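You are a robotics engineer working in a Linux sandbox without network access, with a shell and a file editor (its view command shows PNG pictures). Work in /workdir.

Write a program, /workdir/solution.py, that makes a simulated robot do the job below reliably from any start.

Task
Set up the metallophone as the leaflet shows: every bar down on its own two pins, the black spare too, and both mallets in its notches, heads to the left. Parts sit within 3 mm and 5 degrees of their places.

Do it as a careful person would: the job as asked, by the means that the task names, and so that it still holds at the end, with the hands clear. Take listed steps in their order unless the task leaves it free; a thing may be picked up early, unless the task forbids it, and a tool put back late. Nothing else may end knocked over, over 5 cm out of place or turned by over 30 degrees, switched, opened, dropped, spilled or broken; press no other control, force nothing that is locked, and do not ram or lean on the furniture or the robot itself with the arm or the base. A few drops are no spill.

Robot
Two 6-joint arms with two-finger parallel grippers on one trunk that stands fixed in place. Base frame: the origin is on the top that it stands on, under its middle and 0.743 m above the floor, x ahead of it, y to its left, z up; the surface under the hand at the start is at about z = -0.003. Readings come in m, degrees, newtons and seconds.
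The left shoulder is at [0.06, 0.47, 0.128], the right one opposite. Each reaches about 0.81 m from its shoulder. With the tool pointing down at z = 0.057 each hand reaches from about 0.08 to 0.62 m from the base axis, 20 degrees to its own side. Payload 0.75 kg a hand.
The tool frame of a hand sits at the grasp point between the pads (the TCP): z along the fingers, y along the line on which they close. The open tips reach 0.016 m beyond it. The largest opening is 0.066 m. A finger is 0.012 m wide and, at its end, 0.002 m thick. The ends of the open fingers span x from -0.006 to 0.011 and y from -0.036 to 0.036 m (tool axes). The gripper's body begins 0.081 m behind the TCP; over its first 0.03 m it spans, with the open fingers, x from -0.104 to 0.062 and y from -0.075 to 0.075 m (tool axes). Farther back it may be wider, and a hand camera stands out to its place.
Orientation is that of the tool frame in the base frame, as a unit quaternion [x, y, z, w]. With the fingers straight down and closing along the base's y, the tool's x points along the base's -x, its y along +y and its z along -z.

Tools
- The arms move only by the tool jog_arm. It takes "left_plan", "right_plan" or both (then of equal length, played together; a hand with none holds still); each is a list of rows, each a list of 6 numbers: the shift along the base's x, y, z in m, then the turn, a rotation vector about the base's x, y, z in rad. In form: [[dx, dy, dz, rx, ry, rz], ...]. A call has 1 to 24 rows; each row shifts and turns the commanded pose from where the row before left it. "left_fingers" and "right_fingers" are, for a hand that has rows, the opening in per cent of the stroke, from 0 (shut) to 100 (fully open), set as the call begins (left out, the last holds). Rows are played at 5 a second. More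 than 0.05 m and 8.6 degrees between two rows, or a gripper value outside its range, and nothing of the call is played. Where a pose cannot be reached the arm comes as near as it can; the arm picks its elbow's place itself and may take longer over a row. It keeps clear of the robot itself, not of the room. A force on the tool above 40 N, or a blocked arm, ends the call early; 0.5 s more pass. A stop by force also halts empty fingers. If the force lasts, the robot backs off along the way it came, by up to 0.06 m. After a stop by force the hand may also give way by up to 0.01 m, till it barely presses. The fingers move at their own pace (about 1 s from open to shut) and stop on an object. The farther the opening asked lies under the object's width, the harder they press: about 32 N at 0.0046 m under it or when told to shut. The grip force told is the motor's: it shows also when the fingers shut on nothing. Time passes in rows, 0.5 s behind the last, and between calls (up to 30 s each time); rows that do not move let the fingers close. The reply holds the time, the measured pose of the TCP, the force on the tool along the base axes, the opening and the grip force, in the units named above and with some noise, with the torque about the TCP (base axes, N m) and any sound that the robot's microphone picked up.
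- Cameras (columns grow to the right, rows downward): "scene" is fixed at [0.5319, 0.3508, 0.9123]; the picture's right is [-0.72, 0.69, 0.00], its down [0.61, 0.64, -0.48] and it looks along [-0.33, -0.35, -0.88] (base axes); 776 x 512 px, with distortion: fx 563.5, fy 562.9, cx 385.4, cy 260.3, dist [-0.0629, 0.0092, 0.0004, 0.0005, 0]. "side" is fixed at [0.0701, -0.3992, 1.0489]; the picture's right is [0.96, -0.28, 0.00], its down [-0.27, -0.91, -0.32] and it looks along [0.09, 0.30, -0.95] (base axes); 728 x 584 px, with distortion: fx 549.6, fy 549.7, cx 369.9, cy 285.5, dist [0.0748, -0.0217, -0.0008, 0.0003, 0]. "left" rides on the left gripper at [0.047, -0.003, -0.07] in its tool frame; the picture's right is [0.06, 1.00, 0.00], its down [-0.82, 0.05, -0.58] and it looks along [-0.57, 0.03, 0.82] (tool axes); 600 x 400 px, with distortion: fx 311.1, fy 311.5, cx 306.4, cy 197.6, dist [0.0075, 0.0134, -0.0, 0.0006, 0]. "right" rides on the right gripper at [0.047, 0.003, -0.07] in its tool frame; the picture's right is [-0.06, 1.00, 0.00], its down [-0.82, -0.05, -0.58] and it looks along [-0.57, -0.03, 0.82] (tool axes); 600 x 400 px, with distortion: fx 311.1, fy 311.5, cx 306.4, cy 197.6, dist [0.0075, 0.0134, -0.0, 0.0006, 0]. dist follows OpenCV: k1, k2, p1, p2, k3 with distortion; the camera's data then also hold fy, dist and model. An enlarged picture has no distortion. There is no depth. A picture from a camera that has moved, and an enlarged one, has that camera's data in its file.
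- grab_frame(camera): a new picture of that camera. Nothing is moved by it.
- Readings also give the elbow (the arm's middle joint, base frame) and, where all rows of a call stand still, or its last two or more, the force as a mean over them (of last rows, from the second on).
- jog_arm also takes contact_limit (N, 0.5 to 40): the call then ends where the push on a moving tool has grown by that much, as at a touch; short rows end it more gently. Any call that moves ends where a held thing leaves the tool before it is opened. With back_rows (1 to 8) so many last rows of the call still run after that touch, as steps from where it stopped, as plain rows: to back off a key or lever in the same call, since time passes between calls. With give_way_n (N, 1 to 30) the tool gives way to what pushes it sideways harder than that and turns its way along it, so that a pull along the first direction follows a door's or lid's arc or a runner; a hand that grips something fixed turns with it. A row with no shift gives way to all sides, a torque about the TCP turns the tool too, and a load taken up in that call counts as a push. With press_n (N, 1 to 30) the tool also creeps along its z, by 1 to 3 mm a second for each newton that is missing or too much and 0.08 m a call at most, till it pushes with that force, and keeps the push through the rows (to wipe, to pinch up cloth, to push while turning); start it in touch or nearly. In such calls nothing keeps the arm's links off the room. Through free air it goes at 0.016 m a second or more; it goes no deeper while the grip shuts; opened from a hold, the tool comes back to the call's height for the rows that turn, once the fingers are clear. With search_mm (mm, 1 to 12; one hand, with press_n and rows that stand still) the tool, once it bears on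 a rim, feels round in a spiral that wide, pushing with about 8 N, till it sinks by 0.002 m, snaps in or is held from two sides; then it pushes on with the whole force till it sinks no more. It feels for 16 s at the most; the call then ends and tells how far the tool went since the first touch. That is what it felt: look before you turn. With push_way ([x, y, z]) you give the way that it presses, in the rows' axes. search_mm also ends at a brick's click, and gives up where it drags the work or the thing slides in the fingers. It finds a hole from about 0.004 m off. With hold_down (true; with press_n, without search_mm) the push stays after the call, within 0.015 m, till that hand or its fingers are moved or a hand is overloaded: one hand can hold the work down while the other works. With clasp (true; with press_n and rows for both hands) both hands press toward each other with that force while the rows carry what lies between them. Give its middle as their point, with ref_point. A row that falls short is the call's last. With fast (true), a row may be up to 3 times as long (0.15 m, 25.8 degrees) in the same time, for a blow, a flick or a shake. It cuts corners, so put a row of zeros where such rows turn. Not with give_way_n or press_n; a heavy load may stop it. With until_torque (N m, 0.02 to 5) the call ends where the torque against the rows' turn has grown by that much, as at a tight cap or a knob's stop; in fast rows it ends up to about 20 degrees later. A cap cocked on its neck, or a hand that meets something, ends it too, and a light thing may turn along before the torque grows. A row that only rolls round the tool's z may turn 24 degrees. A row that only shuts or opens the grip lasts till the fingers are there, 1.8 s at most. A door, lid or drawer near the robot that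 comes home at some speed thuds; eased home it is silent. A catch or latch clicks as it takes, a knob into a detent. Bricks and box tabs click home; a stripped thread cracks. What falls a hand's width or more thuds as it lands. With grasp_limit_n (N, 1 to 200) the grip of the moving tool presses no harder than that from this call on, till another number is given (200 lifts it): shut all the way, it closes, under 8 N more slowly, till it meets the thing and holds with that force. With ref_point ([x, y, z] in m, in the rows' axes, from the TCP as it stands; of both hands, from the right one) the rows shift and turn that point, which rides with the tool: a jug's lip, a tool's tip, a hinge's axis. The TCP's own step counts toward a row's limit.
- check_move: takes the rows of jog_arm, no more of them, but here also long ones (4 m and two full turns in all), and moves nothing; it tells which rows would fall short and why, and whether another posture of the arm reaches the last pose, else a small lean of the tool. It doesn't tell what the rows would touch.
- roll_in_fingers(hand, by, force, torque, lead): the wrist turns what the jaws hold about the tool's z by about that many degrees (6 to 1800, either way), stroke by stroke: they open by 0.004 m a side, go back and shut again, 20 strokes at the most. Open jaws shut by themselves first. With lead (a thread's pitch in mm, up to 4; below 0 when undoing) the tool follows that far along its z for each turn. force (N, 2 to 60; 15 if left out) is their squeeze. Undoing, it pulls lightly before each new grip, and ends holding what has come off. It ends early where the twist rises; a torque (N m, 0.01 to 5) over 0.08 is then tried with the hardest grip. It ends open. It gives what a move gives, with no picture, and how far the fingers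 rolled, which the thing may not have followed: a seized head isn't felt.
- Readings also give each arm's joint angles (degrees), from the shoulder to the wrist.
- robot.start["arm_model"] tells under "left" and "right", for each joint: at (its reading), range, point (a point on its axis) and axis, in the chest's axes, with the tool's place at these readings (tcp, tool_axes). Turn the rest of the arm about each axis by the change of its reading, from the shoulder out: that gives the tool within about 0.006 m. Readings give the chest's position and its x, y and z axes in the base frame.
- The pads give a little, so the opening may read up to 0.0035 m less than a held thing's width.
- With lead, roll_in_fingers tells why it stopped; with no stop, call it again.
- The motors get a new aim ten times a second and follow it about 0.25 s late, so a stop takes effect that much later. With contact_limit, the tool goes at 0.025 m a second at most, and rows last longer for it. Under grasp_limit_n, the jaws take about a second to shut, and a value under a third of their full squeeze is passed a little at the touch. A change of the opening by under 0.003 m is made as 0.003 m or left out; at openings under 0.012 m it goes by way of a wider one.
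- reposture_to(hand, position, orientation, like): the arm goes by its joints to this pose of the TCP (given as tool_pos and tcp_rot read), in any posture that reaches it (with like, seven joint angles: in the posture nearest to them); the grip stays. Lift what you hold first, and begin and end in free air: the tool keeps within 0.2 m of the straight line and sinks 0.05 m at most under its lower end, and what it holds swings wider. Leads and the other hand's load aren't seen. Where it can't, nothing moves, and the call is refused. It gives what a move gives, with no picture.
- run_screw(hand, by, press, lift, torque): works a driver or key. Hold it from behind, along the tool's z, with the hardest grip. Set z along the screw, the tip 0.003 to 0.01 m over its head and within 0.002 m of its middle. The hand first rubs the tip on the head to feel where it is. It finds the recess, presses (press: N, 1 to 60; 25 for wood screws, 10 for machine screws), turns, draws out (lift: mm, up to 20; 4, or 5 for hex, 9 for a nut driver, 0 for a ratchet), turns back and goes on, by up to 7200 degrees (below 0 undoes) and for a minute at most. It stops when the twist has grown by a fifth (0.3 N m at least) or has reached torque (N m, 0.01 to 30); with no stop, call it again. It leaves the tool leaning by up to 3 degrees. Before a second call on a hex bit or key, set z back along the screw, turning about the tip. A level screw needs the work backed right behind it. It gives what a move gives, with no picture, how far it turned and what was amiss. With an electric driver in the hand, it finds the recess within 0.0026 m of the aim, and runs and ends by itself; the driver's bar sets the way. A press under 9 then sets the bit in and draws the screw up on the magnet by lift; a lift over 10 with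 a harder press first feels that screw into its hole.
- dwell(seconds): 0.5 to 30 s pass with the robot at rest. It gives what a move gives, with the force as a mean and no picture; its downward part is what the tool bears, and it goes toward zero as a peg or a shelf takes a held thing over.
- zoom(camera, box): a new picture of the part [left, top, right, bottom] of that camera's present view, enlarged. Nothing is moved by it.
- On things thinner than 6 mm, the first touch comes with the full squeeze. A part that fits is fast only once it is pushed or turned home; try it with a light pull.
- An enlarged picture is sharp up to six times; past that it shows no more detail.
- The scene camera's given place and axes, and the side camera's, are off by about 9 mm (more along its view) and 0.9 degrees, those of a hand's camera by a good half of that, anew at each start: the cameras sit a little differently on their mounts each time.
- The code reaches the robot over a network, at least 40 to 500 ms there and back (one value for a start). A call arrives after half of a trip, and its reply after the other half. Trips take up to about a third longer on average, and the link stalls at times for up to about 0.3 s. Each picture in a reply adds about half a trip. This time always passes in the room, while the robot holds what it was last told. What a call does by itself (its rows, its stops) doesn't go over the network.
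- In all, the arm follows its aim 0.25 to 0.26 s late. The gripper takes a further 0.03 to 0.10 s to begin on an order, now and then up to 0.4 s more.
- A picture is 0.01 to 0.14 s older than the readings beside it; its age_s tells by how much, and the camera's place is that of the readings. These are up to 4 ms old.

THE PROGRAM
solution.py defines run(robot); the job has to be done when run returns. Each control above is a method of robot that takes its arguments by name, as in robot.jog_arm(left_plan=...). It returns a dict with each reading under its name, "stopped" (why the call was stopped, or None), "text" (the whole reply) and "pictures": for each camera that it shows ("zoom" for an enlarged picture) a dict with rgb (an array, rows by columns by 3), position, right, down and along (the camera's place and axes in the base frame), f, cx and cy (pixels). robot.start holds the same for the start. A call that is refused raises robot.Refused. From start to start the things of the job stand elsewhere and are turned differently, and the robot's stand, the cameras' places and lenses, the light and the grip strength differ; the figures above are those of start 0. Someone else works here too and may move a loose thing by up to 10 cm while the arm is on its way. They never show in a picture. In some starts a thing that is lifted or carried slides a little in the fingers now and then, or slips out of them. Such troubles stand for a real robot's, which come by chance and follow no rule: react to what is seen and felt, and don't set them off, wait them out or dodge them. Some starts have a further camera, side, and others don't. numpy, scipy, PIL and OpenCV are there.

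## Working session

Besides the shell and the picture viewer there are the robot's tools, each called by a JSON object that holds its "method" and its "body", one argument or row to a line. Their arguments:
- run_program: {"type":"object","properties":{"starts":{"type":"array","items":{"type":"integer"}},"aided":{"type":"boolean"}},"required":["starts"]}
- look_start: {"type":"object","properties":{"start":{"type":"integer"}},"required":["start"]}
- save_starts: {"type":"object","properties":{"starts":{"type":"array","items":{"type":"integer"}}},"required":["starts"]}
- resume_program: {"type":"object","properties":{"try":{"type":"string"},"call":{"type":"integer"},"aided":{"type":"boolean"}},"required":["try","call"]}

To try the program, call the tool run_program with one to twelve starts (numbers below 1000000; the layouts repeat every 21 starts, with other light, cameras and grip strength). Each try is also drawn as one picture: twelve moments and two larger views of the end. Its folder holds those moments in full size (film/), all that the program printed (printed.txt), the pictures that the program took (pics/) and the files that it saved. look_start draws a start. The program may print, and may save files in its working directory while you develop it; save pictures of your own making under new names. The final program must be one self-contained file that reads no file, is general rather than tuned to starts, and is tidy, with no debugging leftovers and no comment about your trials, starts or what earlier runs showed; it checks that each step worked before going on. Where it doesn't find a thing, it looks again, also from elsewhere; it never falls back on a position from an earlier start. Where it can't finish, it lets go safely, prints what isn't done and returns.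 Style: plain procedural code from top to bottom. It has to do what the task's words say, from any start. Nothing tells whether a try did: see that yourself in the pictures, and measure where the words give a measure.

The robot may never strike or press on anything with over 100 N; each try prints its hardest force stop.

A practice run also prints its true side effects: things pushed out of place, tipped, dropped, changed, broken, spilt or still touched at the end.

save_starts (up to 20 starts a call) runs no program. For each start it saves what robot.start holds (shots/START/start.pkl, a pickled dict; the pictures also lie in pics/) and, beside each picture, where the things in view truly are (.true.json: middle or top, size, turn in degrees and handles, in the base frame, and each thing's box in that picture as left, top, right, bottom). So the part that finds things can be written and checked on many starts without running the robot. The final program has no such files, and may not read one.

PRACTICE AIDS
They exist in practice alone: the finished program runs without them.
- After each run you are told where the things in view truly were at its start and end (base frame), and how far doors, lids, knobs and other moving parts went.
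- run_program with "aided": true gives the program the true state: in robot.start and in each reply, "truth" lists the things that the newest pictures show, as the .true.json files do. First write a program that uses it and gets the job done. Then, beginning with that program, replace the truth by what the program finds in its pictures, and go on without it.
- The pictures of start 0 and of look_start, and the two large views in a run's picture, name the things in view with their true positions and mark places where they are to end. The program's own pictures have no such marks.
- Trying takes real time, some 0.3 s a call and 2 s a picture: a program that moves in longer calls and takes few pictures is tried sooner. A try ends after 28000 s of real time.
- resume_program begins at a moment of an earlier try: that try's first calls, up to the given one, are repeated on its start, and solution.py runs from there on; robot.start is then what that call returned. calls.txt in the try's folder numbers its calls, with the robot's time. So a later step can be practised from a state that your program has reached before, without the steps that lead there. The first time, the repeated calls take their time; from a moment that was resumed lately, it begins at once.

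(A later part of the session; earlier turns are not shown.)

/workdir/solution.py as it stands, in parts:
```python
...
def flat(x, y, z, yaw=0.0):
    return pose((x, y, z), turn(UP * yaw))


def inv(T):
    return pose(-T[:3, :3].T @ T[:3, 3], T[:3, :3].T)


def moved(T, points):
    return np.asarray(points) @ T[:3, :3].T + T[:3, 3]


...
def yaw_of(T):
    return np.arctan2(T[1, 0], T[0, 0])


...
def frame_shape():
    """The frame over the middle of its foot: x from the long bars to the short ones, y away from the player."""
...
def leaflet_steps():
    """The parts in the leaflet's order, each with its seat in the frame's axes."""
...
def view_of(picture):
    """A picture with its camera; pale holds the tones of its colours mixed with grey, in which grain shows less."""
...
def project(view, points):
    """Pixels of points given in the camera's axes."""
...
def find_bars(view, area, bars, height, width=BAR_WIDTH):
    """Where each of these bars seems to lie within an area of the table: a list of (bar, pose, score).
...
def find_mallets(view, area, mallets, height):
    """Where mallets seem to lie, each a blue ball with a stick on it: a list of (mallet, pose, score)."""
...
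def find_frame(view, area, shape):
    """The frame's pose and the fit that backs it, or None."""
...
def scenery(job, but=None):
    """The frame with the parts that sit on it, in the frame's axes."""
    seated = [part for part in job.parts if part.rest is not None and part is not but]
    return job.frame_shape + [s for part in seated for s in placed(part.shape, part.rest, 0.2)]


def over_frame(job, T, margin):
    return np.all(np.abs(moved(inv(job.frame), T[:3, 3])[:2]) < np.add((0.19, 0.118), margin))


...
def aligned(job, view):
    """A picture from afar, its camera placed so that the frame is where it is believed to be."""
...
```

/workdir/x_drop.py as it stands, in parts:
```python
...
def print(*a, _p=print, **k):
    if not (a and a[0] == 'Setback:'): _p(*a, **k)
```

```bash
cd /workdir && cat > tfalse.py <<'E'
import json,cv2,numpy as np,sys,glob
from types import SimpleNamespace
from multiprocessing import Pool
import solution as S
cv2.setNumThreads(1)
def load(f):
    d=json.load(open(f.replace('.png','.json'))); d['rgb']=cv2.imread(f)[...,::-1]; return S.view_of(d)
def one(d):
    out=[]
    parts=S.leaflet_steps()
    for p in parts: p.rest=p.seat
    job=SimpleNamespace(parts=parts,frame=None,frame_shape=S.frame_shape(),frame_in_doubt=False)
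    vs={c:load(sorted(glob.glob(f'{d}/pics/*_{c}.png'))[-1]) for c in ('side','scene') if glob.glob(f'{d}/pics/*_{c}.png')}
    for c,v in sorted(vs.items(),key=lambda e:e[1].T[2,2]):
        fit=S.find_frame(v,S.TABLE,S.scenery(job))
        if fit: T=v.T@fit.T; job.frame=S.flat(*T[:2,3],0,S.yaw_of(T)); break
    if job.frame is None: return [d+' no frame']
    for c,v in vs.items():
        v=S.aligned(job,v)
        pts=S.project(v,S.moved(S.inv(v.T)@job.frame,[(x,y,z) for x in(-.2,.2) for y in (-.125,.125) for z in (0,.06)]))
        cv2.fillConvexPoly(v.hidden,cv2.convexHull(pts.astype(np.int32)),1)
        for h in S.HEIGHTS:
            for m,T,s in S.find_mallets(v,S.TABLE,parts[-2:],h)+(S.find_bars(v,S.TABLE,parts[:-2],h) if h<0.02 else []):
                if s>0.62 and not S.over_frame(job,T,0.03):
                    out.append(f'{d[5:]} {c} {v.T[2,2]:.2f} h{h} {m.name} rel {(T[:2,3]-job.frame[:2,3]).round(3)} abs {T[:2,3].round(2)} {s:.2f}')
    return out
with Pool(2) as p:
    for o in p.imap(one,sorted(glob.glob('runs/04[378]_start*'))):
        for l in o: print(l,flush=True)
E
time OMP_NUM_THREADS=1 OPENBLAS_NUM_THREADS=1 timeout 560 python3 tfalse.py
```

```text
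043_start63 side -0.95 h0.003 short orange bar rel [0.265 0.121] abs [0.55 0.05] 0.62
043_start63 scene -0.71 h0.018 first mallet rel [0.203 0.113] abs [0.49 0.04] 0.94
043_start63 scene -0.71 h0.018 long teal bar rel [-0.239  0.309] abs [0.05 0.24] 0.94
043_start63 scene -0.71 h0.018 short orange bar rel [-0.106  0.327] abs [0.18 0.25] 0.89
043_start63 scene -0.71 h0.018 short teal bar rel [-0.194  0.315] abs [0.09 0.24] 0.89
043_start63 scene -0.71 h0.018 short blue bar rel [ 0.068 -0.347] abs [ 0.35 -0.42] 0.79
043_start63 scene -0.71 h0.018 short green bar rel [ 0.235 -0.279] abs [ 0.52 -0.35] 0.73
043_start63 scene -0.71 h0.018 short yellow bar rel [-0.016 -0.384] abs [ 0.27 -0.46] 0.72
043_start63 scene -0.71 h0.018 long blue bar rel [ 0.111 -0.331] abs [ 0.4 -0.4] 0.72
043_start63 scene -0.71 h0.018 long orange bar rel [ 0.027 -0.365] abs [ 0.31 -0.44] 0.69
043_start63 scene -0.71 h0.018 short red bar rel [ 0.15  -0.313] abs [ 0.43 -0.39] 0.69
043_start63 scene -0.71 h0.018 long green bar rel [ 0.191 -0.296] abs [ 0.48 -0.37] 0.67
043_start63 scene -0.71 h0.003 first mallet rel [0.218 0.103] abs [0.5  0.03] 0.94
043_start63 scene -0.71 h0.003 long teal bar rel [-0.232  0.302] abs [0.05 0.23] 0.90
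043_start63 scene -0.71 h0.003 short orange bar rel [-0.097  0.32 ] abs [0.19 0.25] 0.89
043_start63 scene -0.71 h0.003 short teal bar rel [-0.187  0.308] abs [0.1  0.24] 0.87
043_start63 scene -0.71 h0.003 short blue bar rel [ 0.079 -0.364] abs [ 0.36 -0.44] 0.75
043_start63 scene -0.71 h0.003 short green bar rel [ 0.249 -0.295] abs [ 0.53 -0.37] 0.73
043_start63 scene -0.71 h0.003 long blue bar rel [ 0.123 -0.349] abs [ 0.41 -0.42] 0.70
043_start63 scene -0.71 h0.003 short red bar rel [ 0.164 -0.331] abs [ 0.45 -0.4 ] 0.70
043_start63 scene -0.71 h0.003 long green bar rel [ 0.207 -0.312] abs [ 0.49 -0.38] 0.70
043_start63 scene -0.71 h0.003 long orange bar rel [ 0.037 -0.383] abs [ 0.32 -0.46] 0.69
043_start63 scene -0.71 h0.003 short yellow bar rel [-0.006 -0.401] abs [ 0.28 -0.47] 0.69
043_start63 scene -0.71 h0.034 first mallet rel [0.189 0.124] abs [0.47 0.05] 0.96
043_start63 scene -0.71 h0.052 first mallet rel [0.173 0.136] abs [0.46 0.06] 0.95
043_start65 scene -0.69 h0.018 long yellow bar rel [0.251 0.344] abs [0.54 0.4 ] 0.94
043_start65 scene -0.69 h0.018 long purple bar rel [0.299 0.348] abs [0.59 0.4 ] 0.92
043_start65 scene -0.69 h0.018 short green bar rel [ 0.118 -0.398] abs [ 0.41 -0.35] 0.91
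043_start65 scene -0.69 h0.018 short teal bar rel [0.072 0.328] abs [0.36 0.38] 0.87
043_start65 scene -0.69 h0.018 short orange bar rel [0.164 0.335] abs [0.45 0.39] 0.87
043_start65 scene -0.69 h0.018 short yellow bar rel [-0.134 -0.299] abs [ 0.15 -0.25] 0.86
043_start65 scene -0.69 h0.018 spare black bar rel [0.208 0.339] abs [0.5  0.39] 0.85
043_start65 scene -0.69 h0.018 long red bar rel [0.117 0.332] abs [0.41 0.38] 0.82
043_start65 scene -0.69 h0.018 long green bar rel [ 0.076 -0.382] abs [ 0.37 -0.33] 0.80
043_start65 scene -0.69 h0.018 long blue bar rel [-0.007 -0.349] abs [ 0.28 -0.3 ] 0.79
043_start65 scene -0.69 h0.018 short red bar rel [ 0.035 -0.365] abs [ 0.32 -0.31] 0.77
043_start65 scene -0.69 h0.018 long teal bar rel [0.028 0.323] abs [0.32 0.37] 0.73
043_start65 scene -0.69 h0.018 long orange bar rel [-0.091 -0.318] abs [ 0.2  -0.27] 0.69
043_start65 scene -0.69 h0.003 short green bar rel [ 0.13  -0.416] abs [ 0.42 -0.37] 0.91
043_start65 scene -0.69 h0.003 long yellow bar rel [0.265 0.337] abs [0.55 0.39] 0.90
043_start65 scene -0.69 h0.003 short yellow bar rel [-0.125 -0.316] abs [ 0.16 -0.26] 0.89
043_start65 scene -0.69 h0.003 long purple bar rel [0.313 0.34 ] abs [0.6  0.39] 0.87
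043_start65 scene -0.69 h0.003 short teal bar rel [0.082 0.321] abs [0.37 0.37] 0.86
043_start65 scene -0.69 h0.003 short orange bar rel [0.175 0.329] abs [0.46 0.38] 0.85
043_start65 scene -0.69 h0.003 spare black bar rel [0.221 0.333] abs [0.51 0.38] 0.83
043_start65 scene -0.69 h0.003 long red bar rel [0.128 0.325] abs [0.42 0.38] 0.81
043_start65 scene -0.69 h0.003 long blue bar rel [ 0.002 -0.367] abs [ 0.29 -0.32] 0.81
043_start65 scene -0.69 h0.003 long green bar rel [ 0.087 -0.4  ] abs [ 0.38 -0.35] 0.79
043_start65 scene -0.69 h0.003 short red bar rel [ 0.044 -0.383] abs [ 0.33 -0.33] 0.74
043_start65 scene -0.69 h0.003 long teal bar rel [0.037 0.317] abs [0.33 0.37] 0.72
043_start65 scene -0.69 h0.003 long orange bar rel [-0.083 -0.335] abs [ 0.21 -0.28] 0.71
043_start66 side -0.95 h0.018 first mallet rel [0.453 0.018] abs [0.7  0.03] 0.78
043_start66 side -0.95 h0.003 first mallet rel [0.462 0.019] abs [0.71 0.03] 0.79
043_start66 scene -0.81 h0.018 long purple bar rel [0.353 0.361] abs [0.6  0.37] 0.99
043_start66 scene -0.81 h0.018 spare black bar rel [0.265 0.341] abs [0.51 0.35] 0.94
043_start66 scene -0.81 h0.018 short teal bar rel [0.135 0.312] abs [0.38 0.32] 0.91
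043_start66 scene -0.81 h0.018 short orange bar rel [0.222 0.332] abs [0.47 0.34] 0.89
043_start66 scene -0.81 h0.018 long red bar rel [0.177 0.321] abs [0.42 0.33] 0.86
043_start66 scene -0.81 h0.018 short yellow bar rel [-0.004 -0.337] abs [ 0.24 -0.32] 0.81
043_start66 scene -0.81 h0.018 long orange bar rel [ 0.041 -0.336] abs [ 0.29 -0.32] 0.80
043_start66 scene -0.81 h0.018 long yellow bar rel [0.307 0.352] abs [0.55 0.36] 0.78
043_start66 scene -0.81 h0.018 long teal bar rel [0.09  0.302] abs [0.34 0.32] 0.77
043_start66 scene -0.81 h0.003 long purple bar rel [0.361 0.356] abs [0.61 0.37] 0.96
043_start66 scene -0.81 h0.003 spare black bar rel [0.271 0.336] abs [0.52 0.35] 0.93
043_start66 scene -0.81 h0.003 short teal bar rel [0.139 0.306] abs [0.38 0.32] 0.91
043_start66 scene -0.81 h0.003 short orange bar rel [0.227 0.327] abs [0.47 0.34] 0.89
043_start66 scene -0.81 h0.003 long red bar rel [0.182 0.316] abs [0.43 0.33] 0.86
043_start66 scene -0.81 h0.003 short yellow bar rel [-0.002 -0.353] abs [ 0.24 -0.34] 0.80
043_start66 scene -0.81 h0.003 long teal bar rel [0.094 0.297] abs [0.34 0.31] 0.80
043_start66 scene -0.81 h0.003 long yellow bar rel [0.315 0.347] abs [0.56 0.36] 0.77
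043_start66 scene -0.81 h0.003 long orange bar rel [ 0.044 -0.353] abs [ 0.29 -0.34] 0.75
043_start67 side -0.96 h0.034 first mallet rel [0.366 0.055] abs [ 0.7  -0.01] 0.66
043_start67 side -0.96 h0.034 second mallet rel [0.291 0.125] abs [0.62 0.06] 0.63
043_start67 scene -0.77 h0.018 short blue bar rel [ 0.022 -0.377] abs [ 0.35 -0.45] 0.96
043_start67 scene -0.77 h0.018 short green bar rel [ 0.196 -0.39 ] abs [ 0.53 -0.46] 0.94
043_start67 scene -0.77 h0.018 long green bar rel [ 0.152 -0.386] abs [ 0.48 -0.46] 0.89
043_start67 scene -0.77 h0.018 short orange bar rel [-0.036  0.313] abs [0.3  0.24] 0.88
043_start67 scene -0.77 h0.018 short yellow bar rel [-0.066 -0.37 ] abs [ 0.27 -0.44] 0.87
043_start67 scene -0.77 h0.018 long teal bar rel [-0.165  0.305] abs [0.17 0.24] 0.86
043_start67 scene -0.77 h0.018 short red bar rel [ 0.109 -0.384] abs [ 0.44 -0.45] 0.86
043_start67 scene -0.77 h0.018 long blue bar rel [ 0.066 -0.38 ] abs [ 0.4  -0.45] 0.86
043_start67 scene -0.77 h0.018 short teal bar rel [-0.122  0.309] abs [0.21 0.24] 0.82
043_start67 scene -0.77 h0.018 long orange bar rel [-0.021 -0.375] abs [ 0.31 -0.44] 0.81
043_start67 scene -0.77 h0.018 long red bar rel [-0.079  0.311] abs [0.25 0.24] 0.79
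043_start67 scene -0.77 h0.018 spare black bar rel [0.008 0.316] abs [0.34 0.25] 0.69
043_start67 scene -0.77 h0.018 long yellow bar rel [0.05  0.316] abs [0.38 0.25] 0.69
043_start67 scene -0.77 h0.018 long purple bar rel [0.094 0.321] abs [0.43 0.25] 0.64
043_start67 scene -0.77 h0.003 short blue bar rel [ 0.032 -0.374] abs [ 0.36 -0.44] 1.01
043_start67 scene -0.77 h0.003 short green bar rel [ 0.207 -0.388] abs [ 0.54 -0.46] 1.00
043_start67 scene -0.77 h0.003 long green bar rel [ 0.163 -0.385] abs [ 0.49 -0.45] 1.00
043_start67 scene -0.77 h0.003 short yellow bar rel [-0.058 -0.368] abs [ 0.27 -0.44] 0.97
043_start67 scene -0.77 h0.003 long blue bar rel [ 0.076 -0.377] abs [ 0.41 -0.45] 0.95
043_start67 scene -0.77 h0.003 short orange bar rel [-0.028  0.328] abs [0.3  0.26] 0.95
043_start67 scene -0.77 h0.003 short red bar rel [ 0.119 -0.381] abs [ 0.45 -0.45] 0.95
043_start67 scene -0.77 h0.003 long orange bar rel [-0.013 -0.372] abs [ 0.32 -0.44] 0.91
043_start67 scene -0.77 h0.003 long teal bar rel [-0.16   0.319] abs [0.17 0.25] 0.89
043_start67 scene -0.77 h0.003 long red bar rel [-0.072  0.325] abs [0.26 0.26] 0.88
043_start67 scene -0.77 h0.003 short teal bar rel [-0.116  0.322] abs [0.22 0.25] 0.86
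043_start67 scene -0.77 h0.003 long yellow bar rel [0.06  0.332] abs [0.39 0.26] 0.77
043_start67 scene -0.77 h0.003 spare black bar rel [0.017 0.33 ] abs [0.35 0.26] 0.73
043_start67 scene -0.77 h0.003 long purple bar rel [0.105 0.335] abs [0.44 0.27] 0.72
043_start67 scene -0.77 h0.034 first mallet rel [0.395 0.1  ] abs [0.73 0.03] 0.84
043_start71 scene -0.68 h0.018 long yellow bar rel [0.25  0.334] abs [0.55 0.39] 0.98
043_start71 scene -0.68 h0.018 short orange bar rel [0.161 0.335] abs [0.46 0.39] 0.95
043_start71 scene -0.68 h0.018 long purple bar rel [0.298 0.333] abs [0.6  0.39] 0.93
043_start71 scene -0.68 h0.018 long blue bar rel [ 0.028 -0.391] abs [ 0.33 -0.33] 0.86
043_start71 scene -0.68 h0.018 spare black bar rel [0.206 0.335] abs [0.51 0.39] 0.82
043_start71 scene -0.68 h0.018 long green bar rel [ 0.12 -0.39] abs [ 0.42 -0.33] 0.82
043_start71 scene -0.68 h0.018 short yellow bar rel [-0.11  -0.393] abs [ 0.19 -0.34] 0.82
043_start71 scene -0.68 h0.018 short red bar rel [ 0.074 -0.391] abs [ 0.37 -0.33] 0.80
043_start71 scene -0.68 h0.018 short green bar rel [ 0.165 -0.387] abs [ 0.47 -0.33] 0.78
043_start71 scene -0.68 h0.018 long orange bar rel [-0.063 -0.394] abs [ 0.24 -0.34] 0.75
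043_start71 scene -0.68 h0.018 short teal bar rel [0.071 0.338] abs [0.37 0.4 ] 0.72
043_start71 scene -0.68 h0.018 long red bar rel [0.115 0.336] abs [0.42 0.39] 0.70
043_start71 scene -0.68 h0.018 long teal bar rel [0.025 0.339] abs [0.33 0.4 ] 0.69
043_start71 scene -0.68 h0.003 short orange bar rel [0.173 0.329] abs [0.47 0.39] 0.92
043_start71 scene -0.68 h0.003 long yellow bar rel [0.264 0.326] abs [0.57 0.38] 0.89
043_start71 scene -0.68 h0.003 long purple bar rel [0.312 0.325] abs [0.61 0.38] 0.85
043_start71 scene -0.68 h0.003 long blue bar rel [ 0.039 -0.409] abs [ 0.34 -0.35] 0.85
043_start71 scene -0.68 h0.003 long green bar rel [ 0.131 -0.406] abs [ 0.43 -0.35] 0.80
043_start71 scene -0.68 h0.003 short yellow bar rel [-0.101 -0.412] abs [ 0.2  -0.35] 0.80
043_start71 scene -0.68 h0.003 short red bar rel [ 0.085 -0.408] abs [ 0.39 -0.35] 0.79
043_start71 scene -0.68 h0.003 spare black bar rel [0.219 0.328] abs [0.52 0.39] 0.77
043_start71 scene -0.68 h0.003 short green bar rel [ 0.178 -0.405] abs [ 0.48 -0.35] 0.77
043_start71 scene -0.68 h0.003 short teal bar rel [0.081 0.332] abs [0.38 0.39] 0.72
043_start71 scene -0.68 h0.003 long orange bar rel [-0.054 -0.412] abs [ 0.25 -0.35] 0.71
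043_start71 scene -0.68 h0.003 long teal bar rel [0.036 0.334] abs [0.34 0.39] 0.66
043_start71 scene -0.68 h0.003 long red bar rel [0.127 0.332] abs [0.43 0.39] 0.65
043_start72 scene -0.83 h0.018 first mallet rel [0.279 0.097] abs [0.54 0.14] 1.00
043_start72 scene -0.83 h0.018 short yellow bar rel [-0.083 -0.226] abs [ 0.18 -0.19] 0.98
043_start72 scene -0.83 h0.018 long green bar rel [ 0.128 -0.312] abs [ 0.39 -0.27] 0.96
043_start72 scene -0.83 h0.018 short green bar rel [ 0.169 -0.329] abs [ 0.43 -0.29] 0.96
043_start72 scene -0.83 h0.018 long red bar rel [0.095 0.325] abs [0.36 0.36] 0.89
043_start72 scene -0.83 h0.018 long yellow bar rel [0.227 0.366] abs [0.49 0.41] 0.89
043_start72 scene -0.83 h0.018 long teal bar rel [0.008 0.298] abs [0.27 0.34] 0.88
043_start72 scene -0.83 h0.018 short orange bar rel [0.139 0.339] abs [0.4  0.38] 0.87
043_start72 scene -0.83 h0.018 short teal bar rel [0.052 0.312] abs [0.31 0.35] 0.78
043_start72 scene -0.83 h0.018 spare black bar rel [0.183 0.354] abs [0.44 0.39] 0.76
043_start72 scene -0.83 h0.018 short red bar rel [ 0.085 -0.295] abs [ 0.35 -0.26] 0.65
043_start72 scene -0.83 h0.003 first mallet rel [0.289 0.105] abs [0.55 0.14] 1.00
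043_start72 scene -0.83 h0.003 short yellow bar rel [-0.079 -0.223] abs [ 0.18 -0.18] 0.94
043_start72 scene -0.83 h0.003 short green bar rel [ 0.178 -0.327] abs [ 0.44 -0.29] 0.90
043_start72 scene -0.83 h0.003 long green bar rel [ 0.136 -0.31 ] abs [ 0.4  -0.27] 0.86
043_start72 scene -0.83 h0.003 short orange bar rel [0.147 0.353] abs [0.41 0.39] 0.86
043_start72 scene -0.83 h0.003 long yellow bar rel [0.233 0.382] abs [0.49 0.42] 0.83
043_start72 scene -0.83 h0.003 long teal bar rel [0.012 0.31 ] abs [0.27 0.35] 0.83
043_start72 scene -0.83 h0.003 long red bar rel [0.101 0.339] abs [0.36 0.38] 0.81
043_start72 scene -0.83 h0.003 short teal bar rel [0.056 0.324] abs [0.32 0.36] 0.74
043_start72 scene -0.83 h0.003 spare black bar rel [0.192 0.367] abs [0.45 0.41] 0.72
043_start72 scene -0.83 h0.003 short red bar rel [ 0.092 -0.294] abs [ 0.35 -0.26] 0.65
043_start72 scene -0.83 h0.034 first mallet rel [0.267 0.087] abs [0.53 0.13] 1.00
043_start72 scene -0.83 h0.052 first mallet rel [0.256 0.077] abs [0.52 0.12] 1.00
043_start73 scene -0.57 h0.018 first mallet rel [0.177 0.149] abs [0.48 0.19] 0.97
043_start73 scene -0.57 h0.018 short blue bar rel [ 0.126 -0.338] abs [ 0.43 -0.3 ] 0.94
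043_start73 scene -0.57 h0.018 short teal bar rel [-0.066  0.317] abs [0.24 0.35] 0.92
043_start73 scene -0.57 h0.018 long blue bar rel [ 0.168 -0.323] abs [ 0.47 -0.29] 0.90
043_start73 scene -0.57 h0.018 long orange bar rel [ 0.084 -0.355] abs [ 0.39 -0.32] 0.86
043_start73 scene -0.57 h0.018 short red bar rel [ 0.209 -0.306] abs [ 0.51 -0.27] 0.84
043_start73 scene -0.57 h0.018 short yellow bar rel [ 0.041 -0.37 ] abs [ 0.34 -0.33] 0.84
043_start73 scene -0.57 h0.018 long teal bar rel [-0.111  0.305] abs [0.19 0.34] 0.76
043_start73 scene -0.57 h0.018 long red bar rel [-0.023  0.327] abs [0.28 0.36] 0.76
043_start73 scene -0.57 h0.018 short orange bar rel [0.022 0.339] abs [0.33 0.38] 0.74
043_start73 scene -0.57 h0.003 first mallet rel [0.197 0.14 ] abs [0.5  0.18] 0.95
043_start73 scene -0.57 h0.003 short blue bar rel [ 0.145 -0.358] abs [ 0.45 -0.32] 0.89
043_start73 scene -0.57 h0.003 long blue bar rel [ 0.188 -0.342] abs [ 0.49 -0.31] 0.86
043_start73 scene -0.57 h0.003 short teal bar rel [-0.053  0.312] abs [0.25 0.35] 0.86
043_start73 scene -0.57 h0.003 long orange bar rel [ 0.101 -0.375] abs [ 0.4  -0.34] 0.83
043_start73 scene -0.57 h0.003 short yellow bar rel [ 0.058 -0.39 ] abs [ 0.36 -0.35] 0.83
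043_start73 scene -0.57 h0.003 short red bar rel [ 0.23  -0.325] abs [ 0.53 -0.29] 0.81
043_start73 scene -0.57 h0.003 long teal bar rel [-0.097  0.3  ] abs [0.21 0.34] 0.75
043_start73 scene -0.57 h0.003 long red bar rel [-0.009  0.323] abs [0.29 0.36] 0.74
043_start73 scene -0.57 h0.003 short orange bar rel [0.037 0.334] abs [0.34 0.37] 0.71
043_start73 scene -0.57 h0.034 first mallet rel [0.156 0.156] abs [0.46 0.19] 0.95
< truncated lines 174-702 >
...9 0.32] 0.99
048_start125 scene -0.83 h0.003 short blue bar rel [ 0.168 -0.29 ] abs [ 0.36 -0.31] 0.96
048_start125 scene -0.83 h0.003 short orange bar rel [-0.085  0.304] abs [0.11 0.28] 0.94
048_start125 scene -0.83 h0.003 short yellow bar rel [ 0.077 -0.3  ] abs [ 0.27 -0.32] 0.90
048_start125 scene -0.83 h0.003 short teal bar rel [-0.165  0.264] abs [0.03 0.24] 0.90
048_start125 scene -0.83 h0.003 long red bar rel [-0.125  0.283] abs [0.07 0.26] 0.88
048_start125 scene -0.83 h0.003 long teal bar rel [-0.205  0.243] abs [-0.01  0.22] 0.87
048_start125 scene -0.83 h0.003 short red bar rel [ 0.256 -0.279] abs [ 0.45 -0.3 ] 0.85
048_start125 scene -0.83 h0.003 long blue bar rel [ 0.212 -0.284] abs [ 0.41 -0.31] 0.85
048_start125 scene -0.83 h0.003 long green bar rel [ 0.3   -0.273] abs [ 0.5  -0.29] 0.84
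048_start125 scene -0.83 h0.003 short green bar rel [ 0.344 -0.268] abs [ 0.54 -0.29] 0.77
048_start125 scene -0.83 h0.003 spare black bar rel [-0.045  0.324] abs [0.15 0.3 ] 0.76
048_start125 scene -0.83 h0.003 long orange bar rel [ 0.123 -0.296] abs [ 0.32 -0.32] 0.75
048_start125 scene -0.83 h0.034 first mallet rel [0.108 0.241] abs [0.31 0.22] 0.98
048_start125 scene -0.83 h0.052 first mallet rel [0.094 0.242] abs [0.29 0.22] 1.00
048_start80 side -0.96 h0.018 first mallet rel [0.449 0.054] abs [0.7  0.13] 0.68
048_start80 scene -0.82 h0.018 first mallet rel [0.19  0.056] abs [0.44 0.14] 1.00
048_start80 scene -0.82 h0.018 short yellow bar rel [-0.119 -0.293] abs [ 0.14 -0.21] 1.00
048_start80 scene -0.82 h0.018 short green bar rel [ 0.147 -0.353] abs [ 0.4  -0.27] 0.96
048_start80 scene -0.82 h0.018 long blue bar rel [ 0.015 -0.323] abs [ 0.27 -0.24] 0.95
048_start80 scene -0.82 h0.018 long green bar rel [ 0.103 -0.342] abs [ 0.36 -0.26] 0.93
048_start80 scene -0.82 h0.018 short orange bar rel [0.09  0.306] abs [0.34 0.39] 0.91
048_start80 scene -0.82 h0.018 short red bar rel [ 0.058 -0.332] abs [ 0.31 -0.25] 0.88
048_start80 scene -0.82 h0.018 short blue bar rel [-0.024 -0.359] abs [ 0.23 -0.28] 0.88
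048_start80 scene -0.82 h0.018 long orange bar rel [-0.075 -0.304] abs [ 0.18 -0.22] 0.87
048_start80 scene -0.82 h0.018 long purple bar rel [0.228 0.3  ] abs [0.48 0.38] 0.81
048_start80 scene -0.82 h0.018 long yellow bar rel [0.181 0.302] abs [0.43 0.38] 0.80
048_start80 scene -0.82 h0.018 short teal bar rel [-0.001  0.311] abs [0.25 0.39] 0.72
048_start80 scene -0.82 h0.018 long teal bar rel [-0.046  0.314] abs [0.21 0.39] 0.67
048_start80 scene -0.82 h0.018 long red bar rel [0.044 0.31 ] abs [0.3  0.39] 0.63
048_start80 scene -0.82 h0.003 first mallet rel [0.199 0.065] abs [0.45 0.15] 1.00
048_start80 scene -0.82 h0.003 short yellow bar rel [-0.116 -0.29 ] abs [ 0.14 -0.21] 0.96
048_start80 scene -0.82 h0.003 short green bar rel [ 0.155 -0.35 ] abs [ 0.41 -0.27] 0.92
048_start80 scene -0.82 h0.003 long green bar rel [ 0.11  -0.339] abs [ 0.36 -0.26] 0.90
048_start80 scene -0.82 h0.003 long blue bar rel [ 0.021 -0.32 ] abs [ 0.27 -0.24] 0.89
048_start80 scene -0.82 h0.003 short blue bar rel [-0.02  -0.358] abs [ 0.23 -0.28] 0.83
048_start80 scene -0.82 h0.003 short red bar rel [ 0.064 -0.329] abs [ 0.32 -0.25] 0.83
048_start80 scene -0.82 h0.003 short orange bar rel [0.096 0.32 ] abs [0.35 0.4 ] 0.81
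048_start80 scene -0.82 h0.003 long yellow bar rel [0.19  0.315] abs [0.44 0.4 ] 0.79
048_start80 scene -0.82 h0.003 long purple bar rel [0.237 0.315] abs [0.49 0.4 ] 0.77
048_start80 scene -0.82 h0.003 long orange bar rel [-0.07 -0.3 ] abs [ 0.18 -0.22] 0.77
048_start80 scene -0.82 h0.003 short teal bar rel [0.004 0.325] abs [0.26 0.41] 0.69
048_start80 scene -0.82 h0.003 long red bar rel [0.05  0.323] abs [0.3 0.4] 0.65
048_start80 scene -0.82 h0.003 long teal bar rel [-0.042  0.328] abs [0.21 0.41] 0.64
048_start80 scene -0.82 h0.034 first mallet rel [0.182 0.046] abs [0.44 0.13] 1.00
048_start80 scene -0.82 h0.052 first mallet rel [0.172 0.035] abs [0.43 0.12] 1.00
048_start96 side -0.95 h0.018 short orange bar rel [0.233 0.129] abs [0.45 0.09] 0.63
048_start96 side -0.95 h0.003 short orange bar rel [0.241 0.132] abs [0.46 0.09] 0.69
048_start96 scene -0.64 h0.018 first mallet rel [0.181 0.121] abs [0.4  0.08] 0.73
048_start96 scene -0.64 h0.018 long yellow bar rel [0.1   0.371] abs [0.32 0.33] 1.02
048_start96 scene -0.64 h0.018 short yellow bar rel [ 0.054 -0.315] abs [ 0.27 -0.35] 0.99
048_start96 scene -0.64 h0.018 long purple bar rel [0.144 0.387] abs [0.36 0.35] 0.96
048_start96 scene -0.64 h0.018 long red bar rel [-0.028  0.327] abs [0.19 0.29] 0.95
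048_start96 scene -0.64 h0.018 short blue bar rel [ 0.144 -0.324] abs [ 0.36 -0.36] 0.95
048_start96 scene -0.64 h0.018 long teal bar rel [-0.113  0.298] abs [0.1  0.26] 0.95
048_start96 scene -0.64 h0.018 short orange bar rel [0.016 0.342] abs [0.23 0.3 ] 0.94
048_start96 scene -0.64 h0.018 spare black bar rel [0.058 0.357] abs [0.27 0.32] 0.92
048_start96 scene -0.64 h0.018 short teal bar rel [-0.07   0.313] abs [0.14 0.27] 0.90
048_start96 scene -0.64 h0.018 long blue bar rel [ 0.19  -0.328] abs [ 0.41 -0.37] 0.89
048_start96 scene -0.64 h0.018 long orange bar rel [ 0.1   -0.321] abs [ 0.32 -0.36] 0.79
048_start96 scene -0.64 h0.018 short green bar rel [ 0.325 -0.341] abs [ 0.54 -0.38] 0.74
048_start96 scene -0.64 h0.018 short red bar rel [ 0.235 -0.334] abs [ 0.45 -0.37] 0.72
048_start96 scene -0.64 h0.018 long green bar rel [ 0.28  -0.337] abs [ 0.49 -0.38] 0.71
048_start96 scene -0.64 h0.003 first mallet rel [0.199 0.112] abs [0.41 0.07] 0.70
048_start96 scene -0.64 h0.003 short yellow bar rel [ 0.068 -0.332] abs [ 0.28 -0.37] 0.93
048_start96 scene -0.64 h0.003 long yellow bar rel [0.117 0.368] abs [0.33 0.33] 0.91
048_start96 scene -0.64 h0.003 short blue bar rel [ 0.161 -0.341] abs [ 0.38 -0.38] 0.89
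048_start96 scene -0.64 h0.003 short orange bar rel [0.03  0.339] abs [0.24 0.3 ] 0.88
048_start96 scene -0.64 h0.003 long purple bar rel [0.162 0.382] abs [0.38 0.34] 0.86
048_start96 scene -0.64 h0.003 long red bar rel [-0.015  0.323] abs [0.2  0.28] 0.85
048_start96 scene -0.64 h0.003 long teal bar rel [-0.102  0.294] abs [0.11 0.26] 0.84
048_start96 scene -0.64 h0.003 short teal bar rel [-0.058  0.309] abs [0.16 0.27] 0.83
048_start96 scene -0.64 h0.003 long blue bar rel [ 0.207 -0.346] abs [ 0.42 -0.38] 0.82
048_start96 scene -0.64 h0.003 spare black bar rel [0.073 0.353] abs [0.29 0.32] 0.81
048_start96 scene -0.64 h0.003 long orange bar rel [ 0.116 -0.339] abs [ 0.33 -0.38] 0.74
048_start96 scene -0.64 h0.003 short green bar rel [ 0.346 -0.36 ] abs [ 0.56 -0.4 ] 0.68
048_start96 scene -0.64 h0.003 short red bar rel [ 0.253 -0.352] abs [ 0.47 -0.39] 0.68
048_start96 scene -0.64 h0.003 long green bar rel [ 0.299 -0.356] abs [ 0.51 -0.39] 0.66
048_start96 scene -0.64 h0.034 first mallet rel [0.163 0.129] abs [0.38 0.09] 0.76
048_start96 scene -0.64 h0.052 first mallet rel [0.141 0.139] abs [0.36 0.1 ] 0.73
048_start97 scene -0.81 h0.018 first mallet rel [0.132 0.126] abs [0.41 0.09] 0.87
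048_start97 scene -0.81 h0.018 short red bar rel [ 0.172 -0.274] abs [ 0.45 -0.31] 0.93
048_start97 scene -0.81 h0.018 long blue bar rel [ 0.133 -0.293] abs [ 0.41 -0.33] 0.93
048_start97 scene -0.81 h0.018 short yellow bar rel [ 0.01 -0.35] abs [ 0.29 -0.39] 0.93
048_start97 scene -0.81 h0.018 long green bar rel [ 0.212 -0.255] abs [ 0.49 -0.29] 0.91
048_start97 scene -0.81 h0.018 long orange bar rel [ 0.052 -0.33 ] abs [ 0.33 -0.37] 0.90
048_start97 scene -0.81 h0.018 short green bar rel [ 0.252 -0.237] abs [ 0.53 -0.27] 0.89
048_start97 scene -0.81 h0.018 short blue bar rel [ 0.131 -0.39 ] abs [ 0.41 -0.43] 0.87
048_start97 scene -0.81 h0.018 long red bar rel [-0.093  0.316] abs [0.18 0.28] 0.84
048_start97 scene -0.81 h0.018 short orange bar rel [-0.048  0.325] abs [0.23 0.29] 0.82
048_start97 scene -0.81 h0.018 spare black bar rel [-0.006  0.334] abs [0.27 0.3 ] 0.70
048_start97 scene -0.81 h0.018 short teal bar rel [-0.135  0.308] abs [0.14 0.27] 0.69
048_start97 scene -0.81 h0.018 long teal bar rel [-0.18   0.303] abs [0.1  0.27] 0.68
048_start97 scene -0.81 h0.003 first mallet rel [0.139 0.139] abs [0.42 0.1 ] 0.89
048_start97 scene -0.81 h0.003 second mallet rel [0.173 0.145] abs [0.45 0.11] 0.63
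048_start97 scene -0.81 h0.003 long blue bar rel [ 0.139 -0.288] abs [ 0.41 -0.33] 1.00
048_start97 scene -0.81 h0.003 long green bar rel [ 0.22 -0.25] abs [ 0.5  -0.29] 0.98
048_start97 scene -0.81 h0.003 short red bar rel [ 0.179 -0.269] abs [ 0.45 -0.31] 0.98
048_start97 scene -0.81 h0.003 short yellow bar rel [ 0.014 -0.346] abs [ 0.29 -0.38] 0.97
048_start97 scene -0.81 h0.003 short green bar rel [ 0.26  -0.231] abs [ 0.54 -0.27] 0.96
048_start97 scene -0.81 h0.003 short blue bar rel [ 0.137 -0.387] abs [ 0.41 -0.42] 0.95
048_start97 scene -0.81 h0.003 long orange bar rel [ 0.058 -0.326] abs [ 0.33 -0.36] 0.94
048_start97 scene -0.81 h0.003 short orange bar rel [-0.046  0.34 ] abs [0.23 0.3 ] 0.83
048_start97 scene -0.81 h0.003 long red bar rel [-0.091  0.33 ] abs [0.19 0.29] 0.78
048_start97 scene -0.81 h0.003 short teal bar rel [-0.134  0.323] abs [0.14 0.29] 0.71
048_start97 scene -0.81 h0.003 spare black bar rel [-0.003  0.349] abs [0.27 0.31] 0.70
048_start97 scene -0.81 h0.003 long teal bar rel [-0.178  0.313] abs [0.1  0.28] 0.68
048_start97 scene -0.81 h0.034 first mallet rel [0.125 0.114] abs [0.4  0.08] 0.91
048_start97 scene -0.81 h0.052 second mallet rel [0.15  0.105] abs [0.43 0.07] 0.64
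048_start98 side -0.90 h0.003 short orange bar rel [0.273 0.18 ] abs [0.54 0.09] 0.64
048_start98 scene -0.71 h0.018 first mallet rel [0.193 0.083] abs [ 0.46 -0.01] 0.93
048_start98 scene -0.71 h0.018 second mallet rel [0.23 0.09] abs [ 0.49 -0.  ] 0.93
048_start98 scene -0.71 h0.018 spare black bar rel [0.106 0.367] abs [0.37 0.27] 0.96
048_start98 scene -0.71 h0.018 long teal bar rel [-0.062  0.302] abs [0.2  0.21] 0.93
048_start98 scene -0.71 h0.018 short orange bar rel [0.063 0.35 ] abs [0.33 0.26] 0.92
048_start98 scene -0.71 h0.018 short blue bar rel [ 0.133 -0.303] abs [ 0.4 -0.4] 0.91
048_start98 scene -0.71 h0.018 long red bar rel [0.021 0.334] abs [0.28 0.24] 0.91
048_start98 scene -0.71 h0.018 long blue bar rel [ 0.178 -0.297] abs [ 0.44 -0.39] 0.90
048_start98 scene -0.71 h0.018 short yellow bar rel [ 0.044 -0.317] abs [ 0.31 -0.41] 0.90
048_start98 scene -0.71 h0.018 short teal bar rel [-0.02   0.318] abs [0.24 0.22] 0.89
048_start98 scene -0.71 h0.018 long green bar rel [ 0.269 -0.284] abs [ 0.53 -0.38] 0.89
048_start98 scene -0.71 h0.018 long yellow bar rel [0.148 0.381] abs [0.41 0.29] 0.83
048_start98 scene -0.71 h0.018 short red bar rel [ 0.223 -0.289] abs [ 0.49 -0.38] 0.80
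048_start98 scene -0.71 h0.018 long orange bar rel [ 0.089 -0.313] abs [ 0.35 -0.41] 0.71
048_start98 scene -0.71 h0.003 first mallet rel [0.245 0.081] abs [ 0.51 -0.01] 0.96
048_start98 scene -0.71 h0.003 second mallet rel [0.205 0.073] abs [ 0.47 -0.02] 0.93
048_start98 scene -0.71 h0.003 long blue bar rel [ 0.192 -0.314] abs [ 0.45 -0.41] 0.88
048_start98 scene -0.71 h0.003 long green bar rel [ 0.283 -0.3  ] abs [ 0.55 -0.39] 0.87
048_start98 scene -0.71 h0.003 spare black bar rel [0.118 0.363] abs [0.38 0.27] 0.87
048_start98 scene -0.71 h0.003 short blue bar rel [ 0.147 -0.321] abs [ 0.41 -0.41] 0.86
048_start98 scene -0.71 h0.003 short orange bar rel [0.075 0.346] abs [0.34 0.25] 0.86
048_start98 scene -0.71 h0.003 short teal bar rel [-0.011  0.314] abs [0.25 0.22] 0.85
048_start98 scene -0.71 h0.003 long teal bar rel [-0.054  0.297] abs [0.21 0.2 ] 0.84
048_start98 scene -0.71 h0.003 short yellow bar rel [ 0.054 -0.333] abs [ 0.32 -0.43] 0.83
048_start98 scene -0.71 h0.003 long red bar rel [0.031 0.329] abs [0.29 0.24] 0.83
048_start98 scene -0.71 h0.003 long yellow bar rel [0.16  0.378] abs [0.42 0.28] 0.81
048_start98 scene -0.71 h0.003 short red bar rel [ 0.238 -0.307] abs [ 0.5 -0.4] 0.75
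048_start98 scene -0.71 h0.003 long orange bar rel [ 0.101 -0.329] abs [ 0.36 -0.42] 0.70
048_start98 scene -0.71 h0.034 first mallet rel [0.176 0.092] abs [ 0.44 -0.  ] 0.96
048_start98 scene -0.71 h0.034 second mallet rel [0.215 0.098] abs [0.48 0.01] 0.91
048_start98 scene -0.71 h0.052 first mallet rel [0.162 0.103] abs [0.42 0.01] 0.93
048_start98 scene -0.71 h0.052 second mallet rel [0.198 0.108] abs [0.46 0.02] 0.93
048_start99 scene -0.78 h0.018 first mallet rel [0.236 0.106] abs [0.51 0.04] 0.97
048_start99 scene -0.78 h0.018 second mallet rel [ 0.192 -0.183] abs [ 0.46 -0.25] 0.77
048_start99 scene -0.78 h0.018 short blue bar rel [ 0.156 -0.247] abs [ 0.43 -0.31] 1.00
048_start99 scene -0.78 h0.018 long green bar rel [ 0.289 -0.221] abs [ 0.56 -0.29] 0.99
048_start99 scene -0.78 h0.018 long blue bar rel [ 0.201 -0.238] abs [ 0.47 -0.31] 0.99
048_start99 scene -0.78 h0.018 short green bar rel [ 0.333 -0.213] abs [ 0.6  -0.28] 0.98
048_start99 scene -0.78 h0.018 short yellow bar rel [ 0.067 -0.263] abs [ 0.34 -0.33] 0.96
048_start99 scene -0.78 h0.018 short red bar rel [ 0.244 -0.23 ] abs [ 0.52 -0.3 ] 0.86
048_start99 scene -0.78 h0.018 short orange bar rel [0.153 0.404] abs [0.42 0.34] 0.84
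048_start99 scene -0.78 h0.018 short teal bar rel [0.064 0.39 ] abs [0.34 0.32] 0.83
048_start99 scene -0.78 h0.018 long teal bar rel [0.019 0.382] abs [0.29 0.31] 0.81
048_start99 scene -0.78 h0.018 long red bar rel [0.108 0.397] abs [0.38 0.33] 0.72
048_start99 scene -0.78 h0.018 long orange bar rel [ 0.112 -0.254] abs [ 0.38 -0.32] 0.71
048_start99 scene -0.78 h0.003 first mallet rel [0.245 0.116] abs [0.52 0.05] 0.96
048_start99 scene -0.78 h0.003 second mallet rel [ 0.199 -0.176] abs [ 0.47 -0.24] 0.77
048_start99 scene -0.78 h0.003 short green bar rel [ 0.343 -0.209] abs [ 0.61 -0.28] 0.99
048_start99 scene -0.78 h0.003 long blue bar rel [ 0.208 -0.233] abs [ 0.48 -0.3 ] 0.99
048_start99 scene -0.78 h0.003 short blue bar rel [ 0.164 -0.241] abs [ 0.44 -0.31] 0.98
048_start99 scene -0.78 h0.003 long green bar rel [ 0.297 -0.217] abs [ 0.57 -0.28] 0.95
048_start99 scene -0.78 h0.003 short yellow bar rel [ 0.072 -0.259] abs [ 0.34 -0.33] 0.95
048_start99 scene -0.78 h0.003 short red bar rel [ 0.253 -0.226] abs [ 0.52 -0.29] 0.82
048_start99 scene -0.78 h0.003 short teal bar rel [0.07  0.404] abs [0.34 0.34] 0.81
048_start99 scene -0.78 h0.003 short orange bar rel [0.16 0.42] abs [0.43 0.35] 0.79
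048_start99 scene -0.78 h0.003 long teal bar rel [0.024 0.396] abs [0.3  0.33] 0.73
048_start99 scene -0.78 h0.003 long orange bar rel [ 0.119 -0.251] abs [ 0.39 -0.32] 0.71
048_start99 scene -0.78 h0.003 long red bar rel [0.114 0.412] abs [0.39 0.34] 0.66
048_start99 scene -0.78 h0.034 first mallet rel [0.227 0.095] abs [0.5  0.03] 0.98
048_start99 scene -0.78 h0.034 second mallet rel [ 0.184 -0.188] abs [ 0.46 -0.26] 0.79
048_start99 scene -0.78 h0.052 first mallet rel [0.218 0.084] abs [0.49 0.02] 0.94
048_start99 scene -0.78 h0.052 second mallet rel [ 0.175 -0.195] abs [ 0.45 -0.26] 0.78
real	2m57.508s
user	5m17.371s
sys	0m27.062s
```

```bash
cd /workdir && sed -i 's/S.find_mallets(v,S.TABLE,parts\[-2:\],h)/S.find_mallets(v,S.TABLE,[S.make_mallet("m%d mallet"%k,1) for k in range(4)],h)/' tfalse.py && sed -i 's/if s>0.62 and not S.over_frame(job,T,0.03):/if s>0.68 and (T-job.frame)[0,3]>0.24 and (abs((T-job.frame)[1,3])<0.2 or not m.is_bar):/' tfalse.py && OMP_NUM_THREADS=1 OPENBLAS_NUM_THREADS=1 timeout 560 python3 tfalse.py > false.txt; wc -l false.txt; grep "h0.018" false.txt | cut -c1-110 | head -50
```

```text
26 false.txt
043_start66 side -0.95 h0.018 m0 mallet rel [0.453 0.018] abs [0.7  0.03] 0.78
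043_start72 scene -0.83 h0.018 m0 mallet rel [0.279 0.097] abs [0.54 0.14] 1.00
043_start78 scene -0.78 h0.018 m1 mallet rel [0.27  0.082] abs [0.54 0.03] 0.97
047_start87 scene -0.82 h0.018 m0 mallet rel [0.242 0.181] abs [0.48 0.18] 0.99
047_start87 scene -0.82 h0.018 m1 mallet rel [0.278 0.179] abs [0.52 0.18] 0.95
047_start93 scene -0.85 h0.018 m0 mallet rel [0.249 0.076] abs [0.52 0.11] 0.90
```

```bash
cd /workdir && cut -c1-110 false.txt | grep -v h0.018; grep -n "MIDDLE\b" solution.py | head; grep -n "posts" solution.py; sed -n '/^def stance/,/^def travel/p' solution.py | head -80
```

```text
043_start66 side -0.95 h0.003 m0 mallet rel [0.462 0.019] abs [0.71 0.03] 0.79
043_start67 scene -0.77 h0.034 m0 mallet rel [0.395 0.1  ] abs [0.73 0.03] 0.84
043_start72 scene -0.83 h0.003 m0 mallet rel [0.289 0.105] abs [0.55 0.14] 1.00
043_start72 scene -0.83 h0.034 m0 mallet rel [0.267 0.087] abs [0.53 0.13] 1.00
043_start72 scene -0.83 h0.052 m0 mallet rel [0.256 0.077] abs [0.52 0.12] 1.00
043_start78 scene -0.78 h0.003 m0 mallet rel [0.279 0.092] abs [0.55 0.03] 1.00
043_start78 scene -0.78 h0.003 m1 mallet rel [0.242 0.093] abs [0.51 0.04] 1.00
043_start78 scene -0.78 h0.034 m0 mallet rel [0.262 0.072] abs [0.53 0.02] 1.00
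043_start78 scene -0.78 h0.052 m0 mallet rel [0.252 0.059] abs [0.52 0.  ] 0.99
047_start87 side -0.97 h0.003 m0 mallet rel [ 0.452 -0.013] abs [ 0.69 -0.01] 0.70
047_start87 scene -0.82 h0.003 m1 mallet rel [0.275 0.171] abs [0.52 0.17] 0.97
047_start87 scene -0.82 h0.034 m0 mallet rel [0.245 0.189] abs [0.48 0.19] 0.98
047_start87 scene -0.82 h0.034 m1 mallet rel [0.282 0.188] abs [0.52 0.19] 0.97
047_start87 scene -0.82 h0.052 m0 mallet rel [0.251 0.199] abs [0.49 0.2 ] 0.97
047_start87 scene -0.82 h0.052 m1 mallet rel [0.285 0.196] abs [0.52 0.2 ] 0.96
047_start93 scene -0.85 h0.003 m0 mallet rel [0.258 0.07 ] abs [0.53 0.1 ] 0.93
048_start116 side -0.32 h0.003 m0 mallet rel [ 0.419 -0.047] abs [ 0.74 -0.06] 0.80
048_start96 side -0.95 h0.003 short orange bar rel [0.241 0.132] abs [0.46 0.09] 0.69
048_start98 scene -0.71 h0.003 m0 mallet rel [0.245 0.081] abs [ 0.51 -0.01] 0.96
048_start99 scene -0.78 h0.003 m0 mallet rel [0.245 0.116] abs [0.52 0.05] 0.96
507:TRAVEL, MIDDLE = 0.088, 0.3
758:    bow = (MIDDLE - (a[0] + b[0]) / 2) * np.clip((abs(a[1] - b[1]) - 0.1) / 0.3 + unwieldy, 0, 0.6)
1079:    for view in islice(all_views(job, flat(MIDDLE, 0, 0)), job.misled % 4, None):
1633:    meetings = [pose((MIDDLE, 0, 0.22), facing @ turn(UP * spin * DEG)) for spin in range(0, 360, 30)]
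528:                          known=[], posts=list(POSTS))
1066:    posts = [(arm, post, stance(arm, *post)) for arm in job.arms for post in arm.posts]
1068:        posts.sort(key=lambda entry: norm(entry[2][:2, 3] - near[:2, 3]))
1069:    for arm, post, T in posts:
1071:        arm.posts.remove(post)
1073:        arm.posts.append(post)
def stance(arm, azimuth, radius, height, lean=0):
    """The tool at a distance from the shoulder, its camera looking outward; azimuth (inward) and lean are in degrees."""
    way = -np.sign(arm.points[1, 1]) * azimuth * DEG
    x, y, _ = arm.points[1] + radius * np.array([np.cos(way), np.sin(way), 0])
    return pose((x, y, height), turn(UP * way) @ turn((0, lean * DEG, 0)) @ DOWN)


def park(arm):
    if not arm.parked:
        travel(arm, stance(arm, 7, 0.27, 0.22), 0)
        arm.parked = True


def look(arm):
    """A picture from the hand, placed where the camera is believed to be."""
    view = view_of(arm.robot.grab_frame(camera=arm.name)['pictures'][arm.name])
    arm.joints = solve_joints(arm, view.T @ inv(arm.told_mount), arm.joints)
    view.T = tool_pose(arm) @ arm.mount
    hide_fingers(view, arm.mount, arm.width if arm.held is None else arm.held.width - MM)
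    return view


# ---------------------------------------------------------------- finding the things in a picture

HUES = {'red': 3, 'orange': 24, 'yellow': 47, 'green': 120, 'teal': 183, 'blue': 224, 'purple': 268}
TABLE = np.array([[-0.15, -0.68], [0.78, 0.68]])


def top_view(view, tones, area, height, step):
    """A level plane as seen from above: three channels of tone and one that is 1 where the picture shows it."""
    x, y = (np.arange(low, high, step) for low, high in np.transpose(area))
    points = moved(inv(view.T), np.stack(np.broadcast_arrays(x[None], y[:, None], height), -1)).astype(np.float32)
    pixels = project(view, points)
    seen = in_sight(view, pixels) & (points[..., 2] > 0.4 * norm(points))
    image = np.dstack([sample(cv2.GaussianBlur(tones, (0, 0), 0.6), pixels), seen.astype(np.float32)])
    return SimpleNamespace(image=image, corner=np.asarray(area[0]), step=step, height=height)


def strips(top, centres, yaws, across, along):
    """The top view on a grid (mm) about each of many places; the axes are place, along, across, channel."""
    side, way = np.c_[np.cos(yaws), np.sin(yaws)], np.c_[-np.sin(yaws), np.cos(yaws)]
    offsets = way[:, None, None] * np.reshape(along, (-1, 1, 1)) + side[:, None, None] * np.reshape(across, (-1, 1))
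    return sample(top.image, (centres[:, None, None] + offsets * MM - top.corner) / top.step)


def apart(places, scores, distance, count):
    """Indices of the best places that lie at least some distance from each other."""
    order, kept = np.argsort(-scores), []
    while len(order) and len(kept) < count:
        kept.append(order[0])
        order = order[norm(places[order] - places[order[0]]) > distance]
    return np.array(kept, int)


def bar_signs(top, centres, yaws, along, width):
    """Row by row along supposed bars: both sides show, an end shows, a hole or letter shows; and the tone there."""
    offsets = width / 2 + np.array([-2.8, 3, 7])
    grid = strips(top, centres, yaws, np.r_[-offsets[::-1], 0, offsets], along)
    far_left, near_left, left, middle, right, near_right, far_right = np.moveaxis(grid[..., :3], 2, 0)
    sides = np.minimum(np.maximum(norm(left - near_left), norm(left - far_left)),
                       np.maximum(norm(right - near_right), norm(right - far_right))) - norm(left - right)
    end = np.minimum(*(norm(np.roll(line, 2, 1) - np.roll(line, -2, 1)) for line in (left, right))) - 0.04
    peak = (end.clip(0) / cv2.dilate(end.clip(0.01), np.ones((1, 7), np.uint8))) ** 2
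    inside = (left + right) / 2
    spot = norm(middle - inside) - norm(left - right) / 2 - 0.03
    signs = np.stack([np.clip(sides / 0.15, 0, 1), np.clip(end / 0.15, 0, 1) * peak, np.clip(spot / 0.1, 0, 1)], -1)
    seen = grid[:, :, 1:-1, 3].min(2) > 0.99
    return np.where(seen[..., None], signs, np.float32([0.45, 0.05, 0.05])), inside, seen


def bar_pattern(length, along):
    """Weights of those signs for a bar of this length (mm)."""
    reach = np.abs(along)
    ends, holes, letter = np.abs(reach - length / 2), np.abs(reach - NODE * length), reach < 5
    bare = (reach < length / 2 - 6) & (reach > 10)
    parts = [(0, 0.4, reach < length / 2), (0, -0.1, (reach > length / 2 + 3) & (ends < 14)), (1, 0.3, ends < 1.6),
             (1, -0.8, bare), (2, 0.2, holes < 1.6), (2, 0.15, letter), (2, -0.4, bare & (holes > 6))]
    weights = np.zeros((len(along), 3), np.float32)
    for channel, weight, rows in parts:
        weights[:, channel] += weight * rows / rows.sum()
```

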